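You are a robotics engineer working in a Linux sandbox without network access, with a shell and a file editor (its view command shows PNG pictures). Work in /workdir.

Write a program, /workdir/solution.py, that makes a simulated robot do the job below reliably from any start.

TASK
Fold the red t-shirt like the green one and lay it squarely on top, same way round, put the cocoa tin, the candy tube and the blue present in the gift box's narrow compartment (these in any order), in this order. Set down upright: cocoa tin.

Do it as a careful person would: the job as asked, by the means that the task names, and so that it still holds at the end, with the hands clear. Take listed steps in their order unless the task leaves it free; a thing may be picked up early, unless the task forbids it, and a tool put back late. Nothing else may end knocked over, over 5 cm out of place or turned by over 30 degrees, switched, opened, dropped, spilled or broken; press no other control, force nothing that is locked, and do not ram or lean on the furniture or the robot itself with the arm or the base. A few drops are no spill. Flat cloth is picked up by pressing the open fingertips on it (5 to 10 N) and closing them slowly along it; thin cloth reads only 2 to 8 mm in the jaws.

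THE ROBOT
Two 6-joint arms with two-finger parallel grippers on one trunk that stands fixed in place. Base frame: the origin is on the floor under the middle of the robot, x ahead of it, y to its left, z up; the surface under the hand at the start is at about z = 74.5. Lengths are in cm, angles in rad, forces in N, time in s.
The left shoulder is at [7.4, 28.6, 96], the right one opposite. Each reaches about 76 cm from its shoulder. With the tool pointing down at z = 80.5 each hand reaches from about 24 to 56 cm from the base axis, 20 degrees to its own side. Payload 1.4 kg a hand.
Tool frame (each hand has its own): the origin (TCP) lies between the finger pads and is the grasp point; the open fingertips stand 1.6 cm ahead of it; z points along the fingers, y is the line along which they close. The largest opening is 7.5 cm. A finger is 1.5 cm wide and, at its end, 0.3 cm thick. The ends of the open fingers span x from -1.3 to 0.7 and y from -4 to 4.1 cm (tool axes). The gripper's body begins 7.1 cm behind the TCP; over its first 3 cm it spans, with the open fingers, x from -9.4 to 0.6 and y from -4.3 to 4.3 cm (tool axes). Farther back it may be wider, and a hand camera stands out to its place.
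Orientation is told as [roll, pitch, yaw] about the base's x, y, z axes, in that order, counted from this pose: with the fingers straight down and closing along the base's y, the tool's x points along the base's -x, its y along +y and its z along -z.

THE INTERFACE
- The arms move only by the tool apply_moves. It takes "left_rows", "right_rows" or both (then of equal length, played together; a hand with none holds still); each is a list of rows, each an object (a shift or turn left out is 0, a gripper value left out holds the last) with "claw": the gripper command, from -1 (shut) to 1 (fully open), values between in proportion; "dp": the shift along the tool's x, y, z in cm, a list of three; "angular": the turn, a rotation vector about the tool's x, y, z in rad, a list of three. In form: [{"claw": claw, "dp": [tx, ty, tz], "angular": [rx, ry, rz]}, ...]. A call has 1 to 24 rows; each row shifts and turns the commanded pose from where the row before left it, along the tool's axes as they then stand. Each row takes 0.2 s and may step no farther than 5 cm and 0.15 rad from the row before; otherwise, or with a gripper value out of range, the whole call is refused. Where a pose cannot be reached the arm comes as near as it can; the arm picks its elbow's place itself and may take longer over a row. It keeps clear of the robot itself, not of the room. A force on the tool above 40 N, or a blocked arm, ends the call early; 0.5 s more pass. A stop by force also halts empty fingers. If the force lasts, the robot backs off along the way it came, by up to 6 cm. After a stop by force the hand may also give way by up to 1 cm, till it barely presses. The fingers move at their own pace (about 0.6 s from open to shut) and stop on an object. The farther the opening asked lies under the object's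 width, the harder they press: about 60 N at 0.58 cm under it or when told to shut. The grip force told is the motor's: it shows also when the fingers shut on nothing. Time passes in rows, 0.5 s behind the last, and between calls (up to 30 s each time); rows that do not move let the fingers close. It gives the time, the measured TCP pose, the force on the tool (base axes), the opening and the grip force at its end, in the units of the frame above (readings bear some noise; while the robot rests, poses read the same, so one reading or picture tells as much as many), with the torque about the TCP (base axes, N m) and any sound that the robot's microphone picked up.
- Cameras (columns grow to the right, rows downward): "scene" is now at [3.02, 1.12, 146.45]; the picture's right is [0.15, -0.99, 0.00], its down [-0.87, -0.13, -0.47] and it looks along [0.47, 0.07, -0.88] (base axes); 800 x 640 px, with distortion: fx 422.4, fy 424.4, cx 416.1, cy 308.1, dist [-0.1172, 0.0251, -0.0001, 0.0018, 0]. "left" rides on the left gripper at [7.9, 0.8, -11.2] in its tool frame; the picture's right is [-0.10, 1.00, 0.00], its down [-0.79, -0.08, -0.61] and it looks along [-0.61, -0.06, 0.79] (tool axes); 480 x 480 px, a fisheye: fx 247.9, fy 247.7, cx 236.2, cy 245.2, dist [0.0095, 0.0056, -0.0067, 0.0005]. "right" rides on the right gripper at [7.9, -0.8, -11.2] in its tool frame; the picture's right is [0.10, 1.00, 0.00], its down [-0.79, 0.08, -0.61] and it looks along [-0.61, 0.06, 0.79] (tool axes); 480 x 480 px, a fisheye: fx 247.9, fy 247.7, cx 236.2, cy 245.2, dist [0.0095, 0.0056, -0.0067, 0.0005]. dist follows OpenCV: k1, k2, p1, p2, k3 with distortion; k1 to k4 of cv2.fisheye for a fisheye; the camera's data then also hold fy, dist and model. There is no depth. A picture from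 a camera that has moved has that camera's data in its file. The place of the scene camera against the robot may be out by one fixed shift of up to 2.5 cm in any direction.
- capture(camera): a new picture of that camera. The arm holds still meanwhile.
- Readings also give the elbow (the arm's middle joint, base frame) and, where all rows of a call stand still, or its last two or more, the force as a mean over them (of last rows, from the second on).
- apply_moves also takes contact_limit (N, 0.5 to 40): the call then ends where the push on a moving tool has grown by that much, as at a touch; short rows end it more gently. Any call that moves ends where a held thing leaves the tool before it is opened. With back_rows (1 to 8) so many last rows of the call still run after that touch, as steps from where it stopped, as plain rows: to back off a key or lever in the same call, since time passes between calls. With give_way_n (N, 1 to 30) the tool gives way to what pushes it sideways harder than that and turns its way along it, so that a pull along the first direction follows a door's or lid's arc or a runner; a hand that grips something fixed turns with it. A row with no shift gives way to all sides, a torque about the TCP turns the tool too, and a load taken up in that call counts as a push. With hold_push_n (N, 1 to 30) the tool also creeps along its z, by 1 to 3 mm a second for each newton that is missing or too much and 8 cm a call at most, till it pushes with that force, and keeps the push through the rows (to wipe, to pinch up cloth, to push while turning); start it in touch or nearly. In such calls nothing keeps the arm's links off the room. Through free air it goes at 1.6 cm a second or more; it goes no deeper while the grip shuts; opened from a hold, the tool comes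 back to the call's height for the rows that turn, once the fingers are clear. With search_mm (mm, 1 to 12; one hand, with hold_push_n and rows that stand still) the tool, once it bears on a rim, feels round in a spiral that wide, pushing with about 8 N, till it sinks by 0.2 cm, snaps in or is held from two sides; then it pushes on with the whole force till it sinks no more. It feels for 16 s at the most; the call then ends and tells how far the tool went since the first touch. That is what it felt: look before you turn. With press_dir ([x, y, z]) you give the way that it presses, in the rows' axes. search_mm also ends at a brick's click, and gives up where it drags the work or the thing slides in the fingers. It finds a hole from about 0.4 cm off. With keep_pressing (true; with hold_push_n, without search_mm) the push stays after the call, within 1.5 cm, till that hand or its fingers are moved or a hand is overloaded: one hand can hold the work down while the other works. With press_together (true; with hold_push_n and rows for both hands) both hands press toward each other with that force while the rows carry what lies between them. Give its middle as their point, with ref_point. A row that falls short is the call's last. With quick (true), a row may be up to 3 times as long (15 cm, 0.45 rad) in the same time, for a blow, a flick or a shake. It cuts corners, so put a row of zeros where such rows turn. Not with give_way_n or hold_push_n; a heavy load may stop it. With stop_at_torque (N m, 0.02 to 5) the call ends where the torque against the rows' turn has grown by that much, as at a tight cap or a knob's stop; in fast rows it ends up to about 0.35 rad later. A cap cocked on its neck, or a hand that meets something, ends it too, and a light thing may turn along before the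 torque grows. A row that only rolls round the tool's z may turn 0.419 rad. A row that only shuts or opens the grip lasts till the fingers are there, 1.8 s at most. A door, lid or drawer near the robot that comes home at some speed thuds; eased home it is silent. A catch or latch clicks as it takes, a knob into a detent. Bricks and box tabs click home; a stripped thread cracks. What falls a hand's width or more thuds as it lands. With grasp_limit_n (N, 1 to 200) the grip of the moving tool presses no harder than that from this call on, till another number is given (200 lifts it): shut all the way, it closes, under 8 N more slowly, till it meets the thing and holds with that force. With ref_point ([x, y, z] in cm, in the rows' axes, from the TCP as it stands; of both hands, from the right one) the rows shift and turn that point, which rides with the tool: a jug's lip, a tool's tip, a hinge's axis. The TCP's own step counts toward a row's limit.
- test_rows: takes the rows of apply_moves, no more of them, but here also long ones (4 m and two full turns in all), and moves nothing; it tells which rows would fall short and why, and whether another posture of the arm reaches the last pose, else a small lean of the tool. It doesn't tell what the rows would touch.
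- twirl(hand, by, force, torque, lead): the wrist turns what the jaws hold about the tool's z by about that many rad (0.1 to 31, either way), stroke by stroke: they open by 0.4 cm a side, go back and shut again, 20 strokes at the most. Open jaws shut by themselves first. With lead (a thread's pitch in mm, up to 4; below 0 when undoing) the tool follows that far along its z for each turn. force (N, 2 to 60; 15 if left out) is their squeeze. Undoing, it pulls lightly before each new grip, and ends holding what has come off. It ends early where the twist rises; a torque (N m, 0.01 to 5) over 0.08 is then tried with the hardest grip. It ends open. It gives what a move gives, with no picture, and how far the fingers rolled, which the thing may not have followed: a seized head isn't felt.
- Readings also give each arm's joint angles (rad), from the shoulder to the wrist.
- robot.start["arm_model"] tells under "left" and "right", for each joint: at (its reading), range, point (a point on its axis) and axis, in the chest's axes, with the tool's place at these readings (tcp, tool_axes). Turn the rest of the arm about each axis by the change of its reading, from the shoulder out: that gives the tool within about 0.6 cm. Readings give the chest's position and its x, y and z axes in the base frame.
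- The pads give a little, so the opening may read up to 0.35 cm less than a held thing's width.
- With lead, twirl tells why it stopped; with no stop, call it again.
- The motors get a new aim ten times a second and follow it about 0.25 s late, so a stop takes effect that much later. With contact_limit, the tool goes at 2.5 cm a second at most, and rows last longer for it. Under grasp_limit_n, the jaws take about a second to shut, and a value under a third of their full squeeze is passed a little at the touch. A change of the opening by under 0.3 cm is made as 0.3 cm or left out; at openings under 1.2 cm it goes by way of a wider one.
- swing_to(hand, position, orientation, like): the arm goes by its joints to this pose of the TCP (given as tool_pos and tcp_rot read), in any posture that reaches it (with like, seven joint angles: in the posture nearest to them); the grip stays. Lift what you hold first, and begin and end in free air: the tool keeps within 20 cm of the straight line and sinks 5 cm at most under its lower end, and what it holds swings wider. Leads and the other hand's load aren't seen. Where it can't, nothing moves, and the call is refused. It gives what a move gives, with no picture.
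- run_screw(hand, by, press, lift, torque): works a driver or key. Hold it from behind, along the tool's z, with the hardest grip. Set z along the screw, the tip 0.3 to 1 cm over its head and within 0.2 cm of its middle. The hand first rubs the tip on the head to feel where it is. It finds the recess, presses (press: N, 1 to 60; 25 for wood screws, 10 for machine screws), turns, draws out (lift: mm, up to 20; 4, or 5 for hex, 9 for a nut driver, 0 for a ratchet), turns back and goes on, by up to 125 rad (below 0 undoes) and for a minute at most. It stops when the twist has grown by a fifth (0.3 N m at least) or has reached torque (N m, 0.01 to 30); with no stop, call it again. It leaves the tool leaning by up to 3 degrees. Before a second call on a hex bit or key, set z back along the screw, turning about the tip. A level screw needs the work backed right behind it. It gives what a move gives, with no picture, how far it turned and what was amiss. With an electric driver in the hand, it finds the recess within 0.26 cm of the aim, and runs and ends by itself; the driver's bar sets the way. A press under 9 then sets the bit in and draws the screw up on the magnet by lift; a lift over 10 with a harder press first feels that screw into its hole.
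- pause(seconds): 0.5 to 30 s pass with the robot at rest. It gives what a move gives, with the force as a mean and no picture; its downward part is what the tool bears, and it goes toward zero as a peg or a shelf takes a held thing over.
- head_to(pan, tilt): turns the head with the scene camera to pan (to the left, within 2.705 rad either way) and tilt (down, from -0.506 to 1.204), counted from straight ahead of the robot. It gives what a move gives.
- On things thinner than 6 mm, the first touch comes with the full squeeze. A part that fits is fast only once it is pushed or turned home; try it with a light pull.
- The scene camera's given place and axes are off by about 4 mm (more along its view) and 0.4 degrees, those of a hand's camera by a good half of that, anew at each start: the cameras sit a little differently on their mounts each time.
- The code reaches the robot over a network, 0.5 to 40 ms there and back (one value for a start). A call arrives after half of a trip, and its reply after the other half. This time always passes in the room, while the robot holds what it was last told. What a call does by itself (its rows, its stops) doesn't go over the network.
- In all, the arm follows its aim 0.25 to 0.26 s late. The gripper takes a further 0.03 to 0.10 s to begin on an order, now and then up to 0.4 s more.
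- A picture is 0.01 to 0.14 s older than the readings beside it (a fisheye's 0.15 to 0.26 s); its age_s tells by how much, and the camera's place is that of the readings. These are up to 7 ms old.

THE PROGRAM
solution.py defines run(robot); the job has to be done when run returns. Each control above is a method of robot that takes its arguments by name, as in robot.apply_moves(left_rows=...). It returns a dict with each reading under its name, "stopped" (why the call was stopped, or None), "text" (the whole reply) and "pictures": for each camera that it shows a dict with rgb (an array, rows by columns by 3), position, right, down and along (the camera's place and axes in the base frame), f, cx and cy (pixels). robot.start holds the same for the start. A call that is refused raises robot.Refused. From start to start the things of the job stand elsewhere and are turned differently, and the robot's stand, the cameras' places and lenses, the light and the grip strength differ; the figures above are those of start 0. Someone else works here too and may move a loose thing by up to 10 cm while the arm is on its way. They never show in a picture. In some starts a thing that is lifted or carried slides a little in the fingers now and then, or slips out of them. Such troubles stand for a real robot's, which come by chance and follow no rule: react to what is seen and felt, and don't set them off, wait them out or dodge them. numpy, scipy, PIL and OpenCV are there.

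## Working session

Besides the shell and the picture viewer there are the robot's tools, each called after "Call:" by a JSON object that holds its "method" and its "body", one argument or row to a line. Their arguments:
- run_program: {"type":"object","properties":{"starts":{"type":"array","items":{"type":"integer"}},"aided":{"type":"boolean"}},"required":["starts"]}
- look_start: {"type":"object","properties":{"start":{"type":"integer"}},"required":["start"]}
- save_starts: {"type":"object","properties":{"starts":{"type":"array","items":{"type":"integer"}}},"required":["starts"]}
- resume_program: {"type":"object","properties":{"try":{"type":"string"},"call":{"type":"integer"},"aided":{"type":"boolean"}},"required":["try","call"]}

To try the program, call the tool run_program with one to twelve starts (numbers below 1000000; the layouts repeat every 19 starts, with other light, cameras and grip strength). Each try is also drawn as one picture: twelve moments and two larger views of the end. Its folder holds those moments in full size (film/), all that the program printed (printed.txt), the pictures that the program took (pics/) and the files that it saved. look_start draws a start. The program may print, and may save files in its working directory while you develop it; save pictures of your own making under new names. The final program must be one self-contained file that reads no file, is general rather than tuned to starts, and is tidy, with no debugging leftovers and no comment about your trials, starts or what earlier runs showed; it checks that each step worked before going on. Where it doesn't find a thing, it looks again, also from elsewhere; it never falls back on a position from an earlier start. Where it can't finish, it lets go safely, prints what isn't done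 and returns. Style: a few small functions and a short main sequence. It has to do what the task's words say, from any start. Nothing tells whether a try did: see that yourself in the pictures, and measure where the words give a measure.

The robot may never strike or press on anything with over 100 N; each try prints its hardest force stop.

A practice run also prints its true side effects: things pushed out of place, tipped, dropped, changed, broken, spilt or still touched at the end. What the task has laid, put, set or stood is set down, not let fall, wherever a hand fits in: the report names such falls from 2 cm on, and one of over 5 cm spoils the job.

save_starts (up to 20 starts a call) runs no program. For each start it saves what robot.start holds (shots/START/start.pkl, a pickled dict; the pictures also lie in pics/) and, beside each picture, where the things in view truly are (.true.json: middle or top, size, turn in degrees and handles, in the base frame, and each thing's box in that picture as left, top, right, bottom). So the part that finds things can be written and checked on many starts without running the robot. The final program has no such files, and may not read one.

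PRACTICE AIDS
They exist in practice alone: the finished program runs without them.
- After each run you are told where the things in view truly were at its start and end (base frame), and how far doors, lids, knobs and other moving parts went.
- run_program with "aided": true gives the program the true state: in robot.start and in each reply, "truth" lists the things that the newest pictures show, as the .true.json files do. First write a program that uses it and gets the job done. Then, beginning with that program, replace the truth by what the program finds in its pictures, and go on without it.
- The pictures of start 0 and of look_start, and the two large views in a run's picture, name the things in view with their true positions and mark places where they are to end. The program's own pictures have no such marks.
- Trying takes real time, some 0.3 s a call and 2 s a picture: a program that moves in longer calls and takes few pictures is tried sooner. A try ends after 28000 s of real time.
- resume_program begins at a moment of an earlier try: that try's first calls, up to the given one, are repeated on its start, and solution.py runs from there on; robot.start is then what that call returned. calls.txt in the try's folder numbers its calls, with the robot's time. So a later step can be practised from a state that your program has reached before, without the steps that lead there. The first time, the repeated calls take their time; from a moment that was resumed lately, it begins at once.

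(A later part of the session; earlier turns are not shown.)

Call:
{"method": "run_program", "body": {
  "starts": [0],
  "aided": true
}}

```text
start 0: the program ran to its end; ended at 12 s after 11 calls; force stops 0; side effects: none; picture: runs/002_start0/film.png
truly, at the start (base frame, cm): red t-shirt middle [45.0, 32.1, 74.7], its own corners (two of the hem, then the upper outer ends) [[21.6, 15.8, 74.7], [22.1, 49.1, 74.7], [56.9, 57.1, 74.8], [56.1, 6.7, 74.8]], the middle of its top edge [65.3, 31.8, 74.7], 100% lying open; cocoa tin middle [37.2, -37.6, 77.5], turned -13.0 degrees; gift box's narrow compartment top [61.1, -13.6, 74.9], turned -89.0 degrees; candy tube middle [28.7, -40.2, 78.2], turned 169.0 degrees; blue present middle [52.3, -39.6, 76.3], turned -17.0 degrees; folded green t-shirt middle [42.9, -13.9, 75.9], turned -89.0 degrees; flat gift box middle [47.8, -13.8, 76.0], turned -89.0 degrees
truly, at the end (base frame, cm): red t-shirt middle [45.0, 32.1, 74.7], its own corners (two of the hem, then the upper outer ends) [[21.6, 15.8, 74.7], [22.1, 49.1, 74.7], [56.9, 57.1, 74.8], [56.1, 6.7, 74.8]], the middle of its top edge [65.3, 31.8, 74.7], 100% lying open; cocoa tin middle [37.2, -37.6, 77.5], turned -13.0 degrees; gift box's narrow compartment top [61.1, -13.6, 74.9], turned -89.0 degrees; candy tube middle [28.7, -40.2, 78.2], turned 169.0 degrees; blue present middle [52.3, -39.6, 76.3], turned -17.0 degrees; folded green t-shirt middle [42.9, -13.9, 75.9], turned -89.0 degrees; flat gift box middle [47.8, -13.8, 76.0], turned -89.0 degrees
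: [61.1, -13.6, 74.9], 'size': [23.8, 8.5], 'yaw': -89.0}, {'name': 'candy tube', 'centre': [28.7, -40.2, 78.2], 'size': [3.6, 3.6, 7.5], 'yaw': 169.0, 'tilt': 0, 'foot_top_z': [74.5, 82.0]}, {'name': 'blue present', 'centre': [52.3, -39.6, 76.3], 'size': [4.2, 4.2, 3.6], 'yaw': -17.0, 'tilt': 0, 'foot_top_z': [74.5, 78.1]}, {'name': 'folded green t-shirt', 'centre': [42.9, -13.9, 75.9], 'size': [18.9, 22.9, 2.1], 'yaw': -89.0, 'tilt': 0, 'foot_top_z': [74.9, 77.0]}, {'name': 'flat gift box', 'centre': [47.8, -13.8, 76.0], 'size': [25.0, 36.0, 3.0], 'yaw': -89.0, 'tilt': 0, 'foot_top_z': [74.5, 77.5]}], 'pictures': {}}
t: 12.0
left_tool_pos: [42.02, 5.84, 97.85]
left_tcp_rot: [-0.017, -0.119, -0.396]
left_force: [-3.5, 1.2, -1.2]
left_wrist_torque: [-0.04, -0.02, 0.03]
left_width: 7.5
left_grip_force: 0.0
left_joint angles: [0.574, 0.792, 0.0, 0.71, 1.52, 1.574, 0.176]
left_elbow: [23.51, 18.7, 114.61]
left hand out of reach, approached as far as the arm can: row 14 (row 14: joint 4 at its end (1 is at the shoulder); short by 1.1 cm and 0.017 rad)
right_tool_pos: [28.64, -27.08, 95.87]
right_tcp_rot: [0.012, 0.0, 0.007]
right_force: [0.0, -1.0, -0.2]
right_wrist_torque: [0.02, 0.02, -0.01]
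right_width: 7.5
right_grip_force: 0.0
right_joint angles: [0.099, 0.003, 0.0, 1.908, 1.23, 1.559, 0.094]
right_elbow: [8.09, -29.81, 122.41]
left joints allow a turn about the tool's z of: [2.269, -1.92]
chest position: [0.01, 0.01, 96.0]
chest axes: [[1.0, 0.0, 0.0], [0.0, 1.0, 0.0], [0.0, 0.0, 1.0]]
head pan, tilt: [0.101, 0.998]
pics [] keys ['stopped', 'text', 't', 'left_tool_pos', 'left_tcp_rot', 'left_force', 'left_wrist_torque', 'left_width', 'left_grip_force', 'left_joint angles', 'left_elbow', 'left hand out of reach, approached as far as the arm can', 'right_tool_pos', 'right_tcp_rot', 'right_force', 'right_wrist_torque', 'right_width', 'right_grip_force', 'right_joint angles', 'right_elbow', "left joints allow a turn about the tool's z of", 'chest position', 'chest axes', 'head pan, tilt', 'truth', 'pictures']
['Refused', '__class__', '__delattr__', '__dict__', '__dir__', '__doc__', '__eq__', '__firstlineno__', '__format__', '__ge__', '__getattr__', '__getattribute__', '__getstate__', '__gt__', '__hash__', '__init__', '__init_subclass__', '__le__', '__lt__', '__module__', '__ne__', '__new__', '__reduce__', '__reduce_ex__', '__repr__', '__setattr__', '__sizeof__', '__static_attributes__', '__str__', '__subclasshook__', '__weakref__', '_answer', '_n', 'start']
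```

```bash
cd /workdir; ls runs runs/002_start0 runs/002_start0/*/; cat runs/002_start0/calls.txt | cut -c1-200; grep -v -E "^(right_|chest|left_elbow|left_wrist|left_grip)" runs/002_start0/printed.txt | cut -c1-500
```

```text
runs:
002_start0

runs/002_start0:
calls.txt
film
film.png
pics
printed.txt
solution.py

runs/002_start0/film/:
00_0s.png
01_0s.png
02_6s.png
03_6s.png
04_6s.png
05_7s.png
06_7s.png
07_8s.png
08_8s.png
09_8s.png
10_12s.png
11_12s.png

runs/002_start0/pics/:
000_left.json
000_left.png
000_right.json
000_right.png
000_scene.json
000_scene.png
007_scene.json
007_scene.png
009_scene.json
009_scene.png
012_left.json
012_left.png
1 3.4 s apply_moves
2 4.1 s apply_moves
3 4.8 s apply_moves
4 5.7 s apply_moves
5 7.0 s head_to
6 7.0 s capture
7 8.3 s head_to
8 8.3 s capture
9 8.3 s test_rows
10 12.0 s apply_moves
11 12.0 s capture
t: 3.4
left_tool_pos: [25.06, 39.32, 103.29]
left_tcp_rot: [0.005, -0.014, 0.516]
left_force: [-2.0, -1.4, -3.1]
left_width: 7.5
left_joint angles: [-0.463, -0.056, 0.0, 1.665, 1.517, 1.576, 0.054]
left hand out of reach, approached as far as the arm can: row 13 (row 13: joint 4 at its end (1 is at the shoulder); short by 3.1 cm and 0.052 rad)
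left joints allow a turn about the tool's z of: [1.222, -1.047]
head pan, tilt: [0.145, 1.077]
pics [] keys ['stopped', 'text', 't', 'left_tool_pos', 'left_tcp_rot', 'left_force', 'left_wrist_torque', 'left_width', 'left_grip_force', 'left_joint angles', 'left_elbow', 'left hand out of reach, approached as far as the arm can', 'right_tool_pos', 'right_tcp_rot', 'right_force', 'right_wrist_torque', 'right_width', 'right_grip_force', 'right_joint angles', 'right_elbow', "left joints allow a turn about the tool's z of", 'chest position', 'chest axes', 'head pan, tilt', 'truth', 'pictures']
t: 4.1
left_tool_pos: [25.06, 39.32, 103.29]
left_tcp_rot: [0.005, -0.014, 0.516]
left_force: [-2.0, -1.2, -3.4]
left_mean force: [-2.07, -1.24, -2.45]
left_width: 7.5
left_joint angles: [-0.461, -0.054, 0.0, 1.665, 1.518, 1.576, 0.054]
left joints allow a turn about the tool's z of: [1.222, -1.047]
head pan, tilt: [0.145, 1.077]
pics [] keys ['stopped', 'text', 't', 'left_tool_pos', 'left_tcp_rot', 'left_force', 'left_mean force', 'left_wrist_torque', 'left_width', 'left_grip_force', 'left_joint angles', 'left_elbow', 'right_tool_pos', 'right_tcp_rot', 'right_force', 'right_mean force', 'right_wrist_torque', 'right_width', 'right_grip_force', 'right_joint angles', 'right_elbow', "left joints allow a turn about the tool's z of", 'chest position', 'chest axes', 'head pan, tilt', 'truth', 'pictures']
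t: 4.8
left_tool_pos: [25.06, 39.32, 103.29]
left_tcp_rot: [0.005, -0.014, 0.516]
left_force: [-1.8, -1.4, -2.1]
left_mean force: [-1.89, -1.35, -2.26]
left_width: 7.5
left_joint angles: [-0.461, -0.054, 0.0, 1.665, 1.518, 1.576, 0.054]
left joints allow a turn about the tool's z of: [1.222, -1.047]
head pan, tilt: [0.145, 1.077]
pics [] keys ['stopped', 'text', 't', 'left_tool_pos', 'left_tcp_rot', 'left_force', 'left_mean force', 'left_wrist_torque', 'left_width', 'left_grip_force', 'left_joint angles', 'left_elbow', 'right_tool_pos', 'right_tcp_rot', 'right_force', 'right_mean force', 'right_wrist_torque', 'right_width', 'right_grip_force', 'right_joint angles', 'right_elbow', "left joints allow a turn about the tool's z of", 'chest position', 'chest axes', 'head pan, tilt', 'truth', 'pictures']
t: 5.7
left_tool_pos: [23.74, 41.69, 103.33]
left_tcp_rot: [0.003, -0.015, 0.619]
left_force: [-0.1, -0.4, -0.5]
left_width: 7.5
left_joint angles: [-0.586, -0.054, 0.0, 1.663, 1.517, 1.576, 0.033]
left hand out of reach, approached as far as the arm can: row 2 (row 2: joint 4 at its end (1 is at the shoulder); short by 2.7 cm and 0.105 rad)
left joints allow a turn about the tool's z of: [1.222, -1.047]
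head pan, tilt: [0.145, 1.077]
pics [] keys ['stopped', 'text', 't', 'left_tool_pos', 'left_tcp_rot', 'left_force', 'left_wrist_torque', 'left_width', 'left_grip_force', 'left_joint angles', 'left_elbow', 'left hand out of reach, approached as far as the arm can', 'right_tool_pos', 'right_tcp_rot', 'right_force', 'right_wrist_torque', 'right_width', 'right_grip_force', 'right_joint angles', 'right_elbow', "left joints allow a turn about the tool's z of", 'chest position', 'chest axes', 'head pan, tilt', 'truth', 'pictures']
t: 7.0
left_tool_pos: [23.74, 41.69, 103.33]
left_tcp_rot: [0.003, -0.015, 0.619]
left_force: [0.0, -0.6, -1.3]
left_width: 7.5
left_joint angles: [-0.586, -0.054, 0.0, 1.663, 1.517, 1.576, 0.033]
head pan, tilt: [0.499, 0.998]
pics [] keys ['stopped', 'text', 't', 'left_tool_pos', 'left_tcp_rot', 'left_force', 'left_wrist_torque', 'left_width', 'left_grip_force', 'left_joint angles', 'left_elbow', 'right_tool_pos', 'right_tcp_rot', 'right_force', 'right_wrist_torque', 'right_width', 'right_grip_force', 'right_joint angles', 'right_elbow', 'chest position', 'chest axes', 'head pan, tilt', 'truth', 'pictures']
taken
pics ['scene'] keys ['stopped', 'text', 'taken', 'truth', 'pictures']
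{'stopped': None, 'text': 'left hand would fall short: row 1 (row 1: joint 4 at its end (1 is at the shoulder); short by 75.0 cm and 0.0 rad; no clear posture reaches the last pose from here)', 'left hand would fall short': 'row 1 (row 1: joint 4 at its end (1 is at the shoulder); short by 75.0 cm and 0.0 rad; no clear posture reaches the last pose from here)', 'truth': [{'name': 'red t-shirt', 'centre': [45.0, 32.1, 74.7], 'corners': [[56.9, 57.1, 74.8], [22.1, 49.1, 74.7], [21.6, 15.8, 74.7], 
t: 12.0
left_tool_pos: [42.02, 5.84, 97.85]
left_tcp_rot: [-0.017, -0.119, -0.396]
left_force: [-3.5, 1.2, -1.2]
left_width: 7.5
left_joint angles: [0.574, 0.792, 0.0, 0.71, 1.52, 1.574, 0.176]
left hand out of reach, approached as far as the arm can: row 14 (row 14: joint 4 at its end (1 is at the shoulder); short by 1.1 cm and 0.017 rad)
left joints allow a turn about the tool's z of: [2.269, -1.92]
head pan, tilt: [0.101, 0.998]
pics [] keys ['stopped', 'text', 't', 'left_tool_pos', 'left_tcp_rot', 'left_force', 'left_wrist_torque', 'left_width', 'left_grip_force', 'left_joint angles', 'left_elbow', 'left hand out of reach, approached as far as the arm can', 'right_tool_pos', 'right_tcp_rot', 'right_force', 'right_wrist_torque', 'right_width', 'right_grip_force', 'right_joint angles', 'right_elbow', "left joints allow a turn about the tool's z of", 'chest position', 'chest axes', 'head pan, tilt', 'truth', 'pictures']
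['Refused', '__class__', '__delattr__', '__dict__', '__dir__', '__doc__', '__eq__', '__firstlineno__', '__format__', '__ge__', '__getattr__', '__getattribute__', '__getstate__', '__gt__', '__hash__', '__init__', '__init_subclass__', '__le__', '__lt__', '__module__', '__ne__', '__new__', '__reduce__', '__reduce_ex__', '__repr__', '__setattr__', '__sizeof__', '__static_attributes__', '__str__', '__subclasshook__', '__weakref__', '_answer', '_n', 'start']
```

View /workdir/runs/002_start0/film.png

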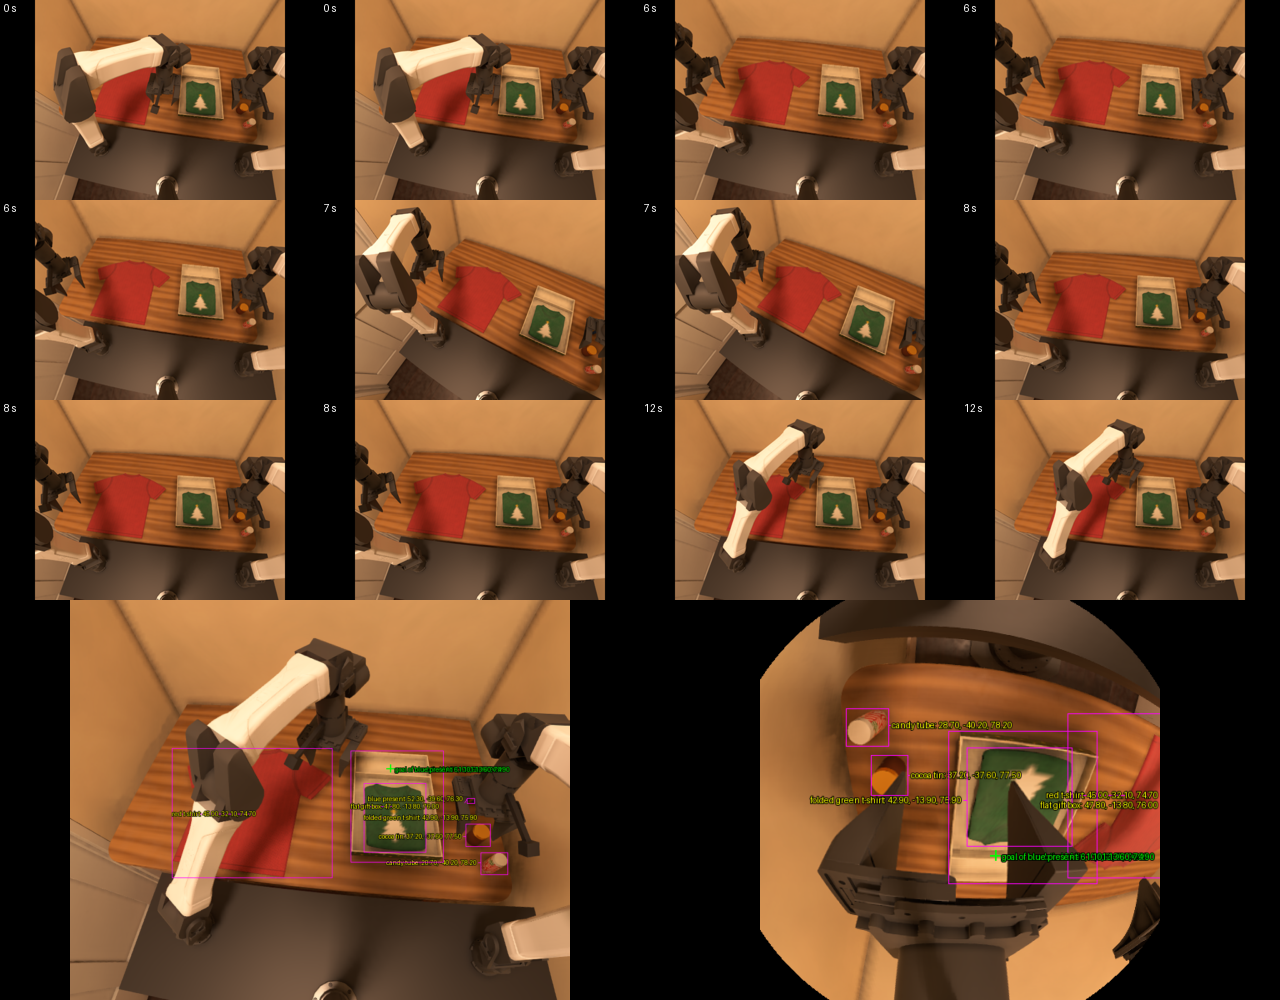

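```bash
cd /workdir; cat > tl.py <<'E'
import numpy as np, cv2, json
def load(path):
    d=json.load(open(path.replace('.png','.json')))
    d={k:(np.array(v) if isinstance(v,list) else v) for k,v in d.items()}
    d['rgb']=cv2.imread(path)[:,:,::-1].copy()
    return d
def project(c,P):
    P=np.asarray(P,float); d=P-c['position']
    x,y,z=d@c['right'],d@c['down'],d@c['along']
    k=c['dist']
    if c['model']=='fisheye':
        r=np.hypot(x,y)+1e-9; t=np.arctan2(r,z); t2=t*t
        s=t*(1+t2*(k[0]+t2*(k[1]+t2*(k[2]+t2*k[3]))))/r
        u,v=x*s,y*s
    else:
        x,y=x/z,y/z; r2=x*x+y*y; s=1+r2*(k[0]+r2*(k[1]+r2*k[4]))
        u=x*s+2*k[2]*x*y+k[3]*(r2+2*x*x); v=y*s+k[2]*(r2+2*y*y)+2*k[3]*x*y
    return np.stack([u*c['f']+c['cx'],v*c['fy']+c['cy']],-1)
def ortho(c,z=74.7,xr=(10,90),yr=(-55,75),s=8,grid=True):
    X,Y=np.meshgrid(np.arange(xr[1],xr[0],-1/s),np.arange(yr[1],yr[0],-1/s),indexing='ij')
    uv=project(c,np.stack([X,Y,X*0+z],-1)).astype(np.float32)
    im=cv2.remap(c['rgb'],uv[...,0],uv[...,1],cv2.INTER_CUBIC)[:,:,::-1].copy()
    if grid:
        for x in range(int(np.ceil(xr[0]/10)*10),int(xr[1]),10):
            cv2.putText(im,str(x),(0,int((xr[1]-x)*s)),0,0.4,(255,255,255),1)
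            for y in range(int(np.ceil(yr[0]/10)*10),int(yr[1]),10):
                cv2.drawMarker(im,(int((yr[1]-y)*s),int((xr[1]-x)*s)),(255,255,255),cv2.MARKER_CROSS,5)
        for y in range(int(np.ceil(yr[0]/10)*10),int(yr[1]),10):
            cv2.putText(im,str(y),(int((yr[1]-y)*s),10),0,0.4,(255,255,255),1)
    return im
E
python3 -c "
from tl import *
c=load('runs/002_start0/pics/009_scene.png')
cv2.imwrite('v/a.png',ortho(c,s=11))
"
```

```text
(no output)
```

View /workdir/v/a.png

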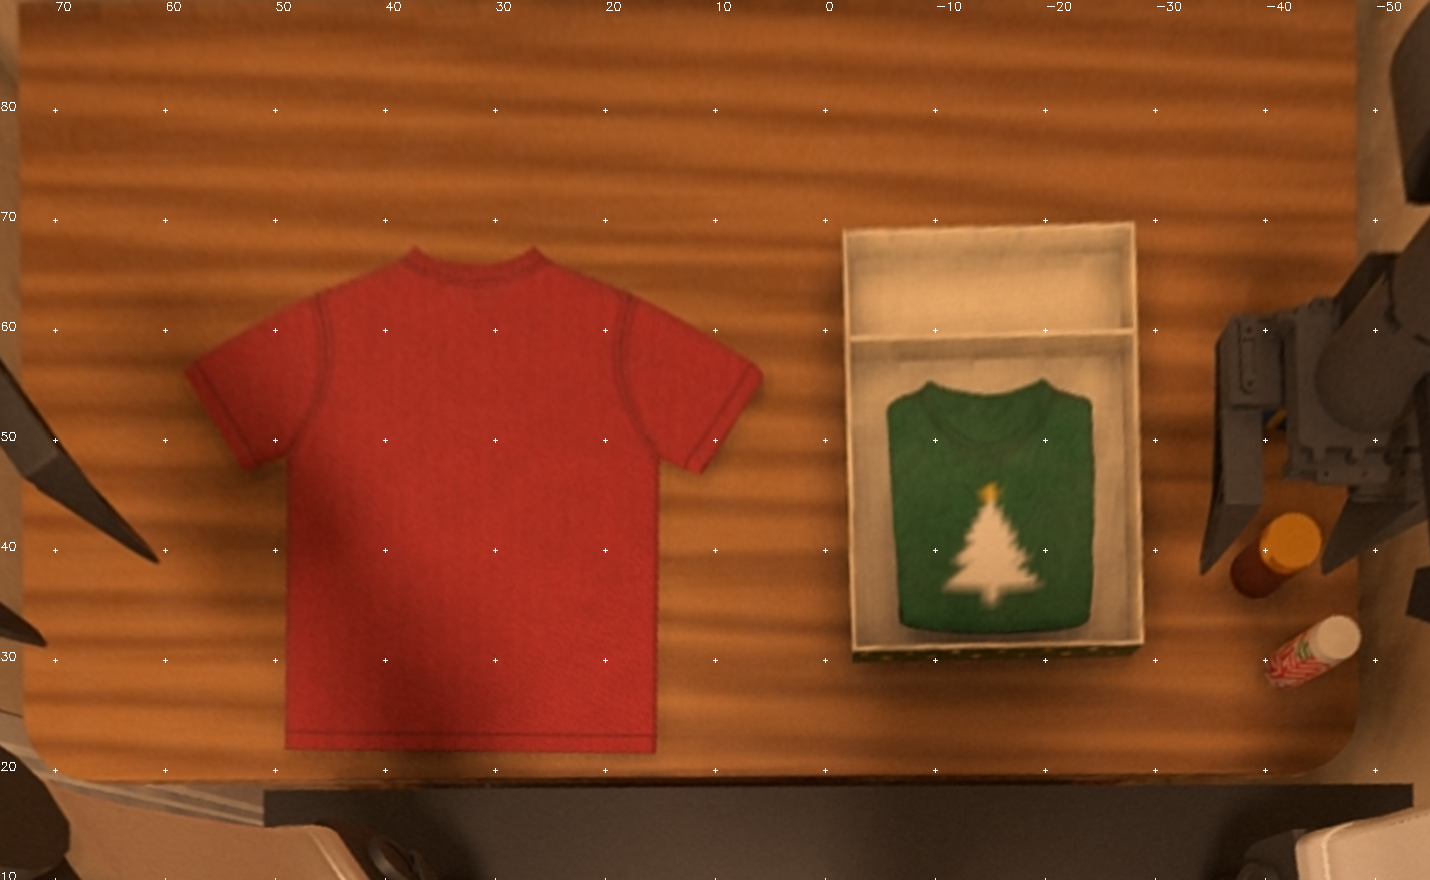

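View /workdir/runs/002_start0/pics/012_left.png

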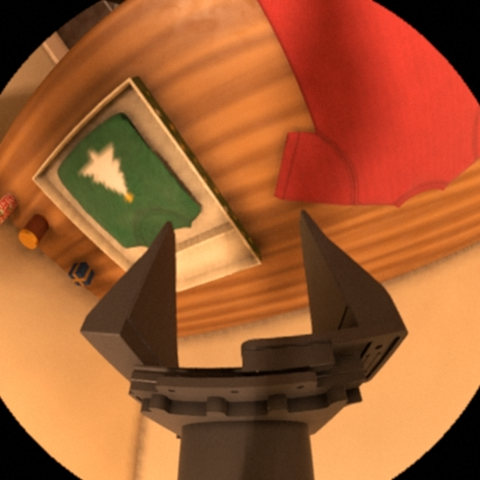

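```bash
cd /workdir; cat > kin.py <<'E'
import numpy as np, pickle
from scipy.spatial.transform import Rotation as Rot
R0=np.diag([-1.,1,-1])
def rmat(rpy): return Rot.from_euler('xyz',rpy).as_matrix()@R0
def rotv(v):
    t=np.linalg.norm(v)
    if t<1e-12: return np.eye(3)
    x,y,z=v/t; K=np.array([[0,-z,y],[z,0,-x],[-y,x,0]])
    return np.eye(3)+np.sin(t)*K+(1-np.cos(t))*K@K
class Kin:
    def __init__(s,start,side):
        m=start['arm_model'][side]; I=[0,1,3,4,5,6]
        s.at=np.array(m['at'])[I]; s.rng=np.array(m['range'])[I]
        s.pt=np.array(m['point'])[I]+start['chest position']; s.ax=np.array(m['axis'])[I]
        s.ax/=np.linalg.norm(s.ax,axis=1)[:,None]
        s.tcp=np.array(m['tcp'])+start['chest position']; s.R=np.array(m['tool_axes']).T
    def fk(s,q):
        R=np.eye(3);t=np.zeros(3);P=[];A=[]
        for i in range(6):
            P.append(R@s.pt[i]+t);A.append(R@s.ax[i])
            M=rotv(s.ax[i]*(q[i]-s.at[i])); t=t+R@(s.pt[i]-M@s.pt[i]); R=R@M
        return R@s.tcp+t,R@s.R,np.array(P),np.array(A)
    def ik(s,p,R,q=None,margin=0.03):
        q=(s.at if q is None else q).copy()
        lo=s.rng[:,0]+margin; hi=s.rng[:,1]-margin; lo[2]=max(lo[2],0.35)
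        for it in range(40):
            x,M,P,A=s.fk(q)
            e=np.r_[p-x,20*Rot.from_matrix(R@M.T).as_rotvec()]
            if np.linalg.norm(e)<0.02: break
            J=np.vstack([np.cross(A,x-P).T,20*A.T])
            d=np.linalg.solve(J.T@J+0.5*np.eye(6),J.T@e)
            q=np.clip(q+d*min(1,0.5/np.abs(d).max()),lo,hi)
        return q,np.linalg.norm(e)
E
python3 -c "
from kin import *
s=pickle.load(open('shots/0/start.pkl','rb'))
k=Kin(s,'left')
print(k.fk(k.at)[:2], rmat(s['left_tcp_rot']))
for z in (76,85,100):
 for yaw in (0,1.57,1.95):
  for tilt in (-20,0,15,30,45,60,75,90):
    R=rotv(np.array([0,-np.radians(tilt),0]))@rmat([0,0,yaw])
    ok=[];q=None
    for r in range(10,80):
        q1,e=k.ik(np.array([6+r,30,z]),R,np.array([0,0.5,1.5,0.8,1.57,yaw]))
        if e<0.1: ok.append(r);q=q1
    print(z,yaw,tilt,(ok[0],ok[-1]) if ok else None,np.round(q,2) if ok else '')
" | awk 'NR<=6 || 1'
```

```text
(array([26.83,  5.75, 96.06]), array([[-0.9998,  0.012 ,  0.0157],
       [ 0.012 ,  0.9999, -0.0024],
       [-0.0158, -0.0022, -0.9999]])) [[-9.99787515e-01  1.30156253e-02  1.59849578e-02]
 [ 1.29979699e-02  9.99914793e-01 -1.20790050e-03]
 [-1.59993173e-02 -9.99871836e-04 -9.99871503e-01]]
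76 0 -20 (10, 40) [0.   1.33 0.69 1.47 1.57 0.  ]
76 0 0 (10, 49) [0.   1.43 0.36 1.35 1.57 0.  ]
76 0 15 (13, 55) [0.   1.36 0.5  1.02 1.57 0.  ]
76 0 30 (19, 61) [0.   1.34 0.59 0.69 1.57 0.  ]
76 0 45 (26, 67) [0.   1.43 0.53 0.4  1.57 0.  ]
76 0 60 (32, 72) [0.   1.59 0.37 0.14 1.57 0.  ]
76 0 75 (47, 74) [ 0.    1.58  0.6  -0.35  1.57  0.  ]
76 0 90 (59, 75) [ 0.    1.78  0.44 -0.65  1.57 -0.  ]
76 1.57 -20 (10, 43) [-0.09  1.23  0.82  1.43  1.6   1.49]
76 1.57 0 (10, 53) [-0.08  1.38  0.46  1.3   1.57  1.49]
76 1.57 15 (16, 59) [-0.08  1.36  0.54  0.98  1.55  1.49]
76 1.57 30 (23, 65) [-0.08  1.42  0.51  0.68  1.53  1.5 ]
76 1.57 45 (27, 70) [-0.08  1.51  0.49  0.36  1.52  1.52]
76 1.57 60 (10, 73) [-0.07  1.57  0.56 -0.04  1.51  1.53]
76 1.57 75 (10, 74) [-0.08  1.67  0.59 -0.43  1.5   1.55]
76 1.57 90 (10, 73) [-0.08  1.84  0.5  -0.78  1.49  1.57]
76 1.95 -20 (10, 45) [-0.08  1.26  0.75  1.48  1.6   1.87]
76 1.95 0 (12, 54) [-0.08  1.3   0.63  1.21  1.57  1.87]
76 1.95 15 (18, 61) [-0.07  1.42  0.43  1.03  1.55  1.88]
76 1.95 30 (24, 66) [-0.07  1.38  0.62  0.61  1.53  1.89]
76 1.95 45 (28, 71) [-0.07  1.52  0.52  0.32  1.52  1.9 ]
76 1.95 60 (10, 74) [-0.07  1.65  0.45 -0.01  1.51  1.92]
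76 1.95 75 (51, 74) [-0.07  1.71  0.58 -0.46  1.5   1.93]
76 1.95 90 (60, 72) [-0.07  1.85  0.57 -0.85  1.5   1.95]
85 0 -20 (10, 36) [0.   0.96 1.05 1.48 1.57 0.  ]
85 0 0 (10, 47) [0.   1.17 0.54 1.44 1.57 0.  ]
85 0 15 (10, 53) [0.   1.13 0.6  1.15 1.57 0.  ]
85 0 30 (10, 60) [0.   1.21 0.5  0.91 1.57 0.  ]
85 0 45 (14, 66) [0.   1.23 0.57 0.55 1.57 0.  ]
85 0 60 (29, 71) [0.   1.28 0.64 0.17 1.57 0.  ]
85 0 75 (35, 75) [ 0.    1.42  0.57 -0.16  1.57  0.  ]
85 0 90 (54, 77) [ 0.    1.6   0.44 -0.47  1.57 -0.  ]
85 1.57 -20 (10, 39) [-0.1   0.9   1.11  1.48  1.6   1.48]
85 1.57 0 (10, 51) [-0.09  1.14  0.58  1.41  1.57  1.48]
85 1.57 15 (10, 58) [-0.08  1.24  0.42  1.22  1.55  1.49]
85 1.57 30 (10, 64) [-0.08  1.24  0.53  0.85  1.53  1.5 ]
85 1.57 45 (10, 70) [-0.08  1.38  0.39  0.59  1.52  1.52]
85 1.57 60 (10, 74) [-0.07  1.45  0.45  0.2   1.51  1.53]
85 1.57 75 (10, 76) [-0.07  1.53  0.51 -0.21  1.5   1.55]
85 1.57 90 (10, 76) [-0.07  1.67  0.47 -0.57  1.5   1.57]
85 1.95 -20 (10, 40) [-0.09  0.87  1.14  1.48  1.6   1.86]
85 1.95 0 (10, 53) [-0.08  1.18  0.51  1.45  1.57  1.87]
85 1.95 15 (10, 59) [-0.08  1.15  0.61  1.11  1.55  1.88]
85 1.95 30 (10, 66) [-0.07  1.32  0.39  0.91  1.53  1.89]
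85 1.95 45 (28, 71) [-0.07  1.35  0.5   0.51  1.52  1.9 ]
85 1.95 60 (10, 75) [-0.07  1.51  0.39  0.2   1.51  1.92]
85 1.95 75 (11, 76) [-0.07  1.53  0.58 -0.28  1.5   1.93]
85 1.95 90 (14, 75) [-0.07  1.64  0.62 -0.69  1.5   1.95]
100 0 -20 None 
100 0 0 (11, 34) [0.   0.45 1.19 1.5  1.57 0.  ]
100 0 15 (10, 46) [0.   0.79 0.62 1.47 1.57 0.  ]
100 0 30 (10, 54) [0.   0.93 0.41 1.27 1.57 0.  ]
100 0 45 (10, 61) [0.   0.94 0.52 0.89 1.57 0.  ]
100 0 60 (12, 68) [0.   1.07 0.45 0.57 1.57 0.  ]
100 0 75 (20, 73) [0.   1.13 0.55 0.15 1.57 0.  ]
100 0 90 (30, 76) [ 0.    1.21  0.63 -0.27  1.57 -0.  ]
100 1.57 -20 None 
100 1.57 0 (15, 38) [-0.12  0.45  1.2   1.5   1.57  1.45]
100 1.57 15 (11, 51) [-0.09  0.84  0.58  1.46  1.55  1.48]
100 1.57 30 (11, 59) [-0.09  1.    0.37  1.24  1.53  1.5 ]
100 1.57 45 (13, 65) [-0.08  0.96  0.61  0.78  1.51  1.51]
100 1.57 60 (15, 71) [-0.08  1.09  0.57  0.43  1.5   1.53]
100 1.57 75 (16, 75) [-0.07  1.21  0.56  0.06  1.5   1.55]
100 1.57 90 (34, 77) [-0.07  1.37  0.48 -0.29  1.5   1.57]
100 1.95 -20 None 
100 1.95 0 (16, 40) [-0.11  0.46  1.18  1.5   1.57  1.84]
100 1.95 15 (12, 53) [-0.09  0.86  0.56  1.46  1.55  1.87]
100 1.95 30 (12, 60) [-0.08  0.9   0.61  1.11  1.53  1.88]
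100 1.95 45 (14, 67) [-0.08  1.02  0.55  0.79  1.52  1.9 ]
100 1.95 60 (16, 72) [-0.07  1.09  0.63  0.38  1.51  1.91]
100 1.95 75 (17, 76) [-0.07  1.28  0.5   0.06  1.5   1.93]
100 1.95 90 (35, 77) [-0.07  1.39  0.52 -0.34  1.5   1.95]
```

```bash
cd /workdir
cat > solution.py <<'E'
import numpy as np
from scipy.spatial.transform import Rotation as Rot
R0=np.diag([-1.,1,-1])
def rmat(rpy): return Rot.from_euler('xyz',rpy).as_matrix()@R0
def rows_to(p,R,q,S,step=3):
    rv=Rot.from_matrix(R.T@S).as_rotvec()
    n=int(max(1,np.ceil(np.linalg.norm(q-p)/step),np.ceil(np.linalg.norm(rv)/0.14)))
    rows=[]
    for i in range(n):
        rows.append({'dp':list(R.T@((q-p)/n)),'angular':list(rv/n)})
        R=R@Rot.from_rotvec(rv/n).as_matrix()
    return rows
def run(robot):
    s=robot.start
    def show(n,r):
        print(n,r['t'],r['left_tool_pos'],r['left_tcp_rot'],r['left_force'],r['left_width'],r['left_grip_force'],r['stopped'],[ (k,v) for k,v in r.items() if k not in s and k not in('truth',) and 'allow' not in k and 'mean' not in k])
    p=np.array(s['left_tool_pos']);R=rmat(s['left_tcp_rot'])
    r=robot.apply_moves(left_rows=rows_to(p,R,np.array([40,30,85.]),rmat([0,0,0])));show('go',r)
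    for i in range(8):
        r=robot.apply_moves(left_rows=[{'dp':[0,0,-0.15]}]);show('up',r)
    for i in range(4):
        r=robot.apply_moves(left_rows=[{'dp':[0,0,0.3]}]);show('dn',r)
    for i in range(3):
        r=robot.apply_moves(left_rows=[{'dp':[0,3,0]}]*3);show('y+',r)
        r=robot.apply_moves(left_rows=[{'dp':[0,-3,0]}]*3);show('y-',r)
    r=robot.capture(camera='left')
    r=robot.apply_moves(left_rows=[{'dp':[0,0,1]}]*7);show('dn',r)
    r=robot.apply_moves(left_rows=[{'dp':[0,0,0.3]}]*12,contact_limit=5);show('touch',r)
    r=robot.apply_moves(left_rows=[{}]*3);show('still',r)
    r=robot.apply_moves(left_rows=[{}]*6,hold_push_n=7);show('push',r)
    r=robot.capture(camera='left')
    r=robot.apply_moves(left_rows=[{'claw':c} for c in np.linspace(1,-1,12)],hold_push_n=7);show('close',r)
    r=robot.capture(camera='left')
    r=robot.apply_moves(left_rows=[{'dp':[0,0,-1]}]*5);show('lift',r)
    r=robot.capture(camera='left');r=robot.capture(camera='scene')
    r=robot.apply_moves(left_rows=[{'dp':[0,0,-1]}]*10);show('lift',r)
    r=robot.capture(camera='left');r=robot.capture(camera='scene');r=robot.capture(camera='right')
E
```

```text
(no output)
```

Call:
{"method": "run_program", "body": {
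  "starts": [0],
  "aided": true
}}

```text
start 0: the program ran to its end; ended at 39 s after 34 calls; force stops 0; side effects: eve tee is still touched; picture: runs/003_start0/film.png
truly, at the start (base frame, cm): red t-shirt middle [45.0, 32.1, 74.7], its own corners (two of the hem, then the upper outer ends) [[21.6, 15.8, 74.7], [22.1, 49.1, 74.7], [56.9, 57.1, 74.8], [56.1, 6.7, 74.8]], the middle of its top edge [65.3, 31.8, 74.7], 100% lying open; cocoa tin middle [37.2, -37.6, 77.5], turned -13.0 degrees; gift box's narrow compartment top [61.1, -13.6, 74.9], turned -89.0 degrees; candy tube middle [28.7, -40.2, 78.2], turned 169.0 degrees; blue present middle [52.3, -39.6, 76.3], turned -17.0 degrees; folded green t-shirt middle [42.9, -13.9, 75.9], turned -89.0 degrees; flat gift box middle [47.8, -13.8, 76.0], turned -89.0 degrees
truly, at the end (base frame, cm): red t-shirt middle [43.0, 31.4, 77.7], its own corners (two of the hem, then the upper outer ends) [[28.3, 20.2, 74.7], [28.2, 42.6, 74.8], [49.8, 52.2, 74.8], [46.1, 12.0, 74.7]], the middle of its top edge [60.0, 29.7, 74.7], 59% lying open; cocoa tin middle [37.2, -37.6, 77.5], turned -13.0 degrees; gift box's narrow compartment top [61.1, -13.6, 74.9], turned -89.0 degrees; candy tube middle [28.7, -40.2, 78.2], turned 169.0 degrees; blue present middle [52.3, -39.6, 76.3], turned -17.0 degrees; folded green t-shirt middle [42.9, -13.9, 75.9], turned -89.0 degrees; flat gift box middle [47.8, -13.8, 76.0], turned -89.0 degrees

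up 3.3 [39.46, 29.96, 85.47] [0.009, 0.002, 0.005] [-3.4, -0.9, 0.7] 7.5 0.2 None []
up 4.0 [39.58, 29.95, 85.57] [0.009, -0.002, 0.005] [-4.3, 1.0, -0.2] 7.5 0.1 None []
up 4.7 [39.61, 29.94, 85.59] [0.009, -0.002, 0.005] [-3.6, -0.2, -0.2] 7.5 0.0 None []
up 5.5 [39.78, 29.95, 85.72] [0.009, -0.007, 0.005] [-3.1, 0.1, -0.6] 7.5 0.1 None []
up 6.2 [39.79, 29.97, 85.74] [0.009, -0.007, 0.005] [-3.4, -0.2, -1.2] 7.5 0.1 None []
up 6.9 [39.84, 29.97, 85.81] [0.009, -0.009, 0.005] [-3.3, -0.4, -0.4] 7.5 0.1 None []
up 7.6 [39.86, 29.97, 85.96] [0.009, -0.009, 0.005] [-2.6, -0.4, -0.4] 7.5 0.1 None []
up 8.3 [39.9, 29.96, 86.06] [0.009, -0.007, 0.005] [-2.5, -0.7, -1.4] 7.5 0.0 None []
dn 9.1 [39.92, 29.96, 86.05] [0.009, -0.009, 0.005] [-2.2, 0.5, 0.4] 7.5 0.1 None []
dn 9.8 [39.95, 29.96, 86.03] [0.009, -0.009, 0.005] [-1.7, -0.2, 1.3] 7.5 0.1 None []
dn 10.5 [39.97, 29.99, 86.04] [0.009, -0.01, 0.005] [-2.0, -1.0, 1.7] 7.5 0.0 None []
dn 11.2 [40.1, 29.96, 85.91] [0.009, -0.014, 0.005] [0.0, -1.1, 0.9] 7.5 0.1 None []
y+ 12.4 [39.58, 38.81, 85.39] [0.011, -0.005, 0.024] [-3.5, -0.5, 0.2] 7.5 0.0 None []
y- 13.5 [40.11, 30.23, 85.06] [0.007, 0.007, -0.024] [2.2, -0.6, 0.4] 7.5 0.0 None []
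y+ 14.6 [39.47, 38.63, 85.26] [0.008, 0.0, 0.024] [-4.0, -0.5, 0.0] 7.5 0.1 None []
y- 15.7 [39.91, 30.29, 84.88] [0.005, 0.012, -0.024] [1.8, -0.5, 0.0] 7.5 0.1 None []
y+ 16.9 [39.65, 38.74, 85.27] [0.009, -0.007, 0.024] [-3.8, -0.8, -0.2] 7.5 0.0 None []
y- 18.0 [39.84, 30.27, 84.8] [0.005, 0.012, -0.024] [1.6, 0.3, -0.6] 7.5 0.1 None []
dn 19.9 [40.24, 30.18, 78.99] [0.005, -0.01, -0.009] [-0.1, 0.4, 2.1] 7.5 0.2 None []
touch 23.2 [40.55, 30.2, 76.29] [0.005, -0.017, -0.007] [0.1, -0.3, 4.0] 7.5 0.1 stopped in row 12 (left hand): the force on the tool changed by as much as was asked; the commanded pose now lies on the row's line, as far along as the tool got [('stopped in row 12 (left hand)', "the force on the tool changed by as much as was asked; the commanded pose now lies on the row's line, as far along as the tool got")]
still 24.3 [40.55, 30.2, 76.3] [0.005, -0.016, -0.007] [-0.1, 0.7, 3.1] 7.5 0.1 None []
push 26.1 [40.55, 30.21, 76.21] [0.005, -0.017, -0.007] [-0.6, 0.1, 4.9] 7.5 0.1 None []
close 34.6 [40.67, 30.21, 76.16] [0.005, -0.021, -0.007] [-1.5, -0.9, 8.6] 0.57 9.0 None []
lift 36.1 [39.91, 30.15, 78.05] [0.005, 0.003, -0.009] [-0.2, -0.9, -1.9] 0.56 8.9 None []
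lift 38.7 [40.11, 30.14, 88.07] [0.005, 0.007, -0.007] [-0.7, -0.6, -2.8] 0.56 8.4 None []
```

```bash
cd /workdir; head -1 runs/003_start0/printed.txt; ls runs/003_start0/pics/*.png; cat > mont.py <<'E'
import sys,cv2,numpy as np,glob
# mont.py out cols size files...
out,cols,h=sys.argv[1],int(sys.argv[2]),int(sys.argv[3])
ims=[]
for f in sys.argv[4:]:
    im=cv2.imread(f); im=cv2.resize(im,(int(im.shape[1]*h/im.shape[0]),h),interpolation=cv2.INTER_AREA)
    cv2.putText(im,f.split('/')[-1][:-4],(3,14),0,0.5,(255,255,255),1); ims.append(im)
rows=[np.hstack(ims[i:i+cols]) for i in range(0,len(ims),cols)]
w=max(r.shape[1] for r in rows)
cv2.imwrite(out,np.vstack([np.pad(r,((0,0),(0,w-r.shape[1]),(0,0))) for r in rows]))
E
python3 mont.py v/a.png 3 480 $(ls runs/003_start0/pics/*.png | tail -n +5)
```

```text
go 2.5 [39.06, 29.9, 85.37] [0.01, 0.011, 0.017] [-3.0, 0.3, -1.0] 7.5 0.1 None []
runs/003_start0/pics/000_left.png
runs/003_start0/pics/000_right.png
runs/003_start0/pics/000_scene.png
runs/003_start0/pics/023_left.png
runs/003_start0/pics/029_left.png
runs/003_start0/pics/032_left.png
runs/003_start0/pics/034_left.png
runs/003_start0/pics/035_scene.png
runs/003_start0/pics/037_left.png
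runs/003_start0/pics/038_scene.png
runs/003_start0/pics/039_right.png
```

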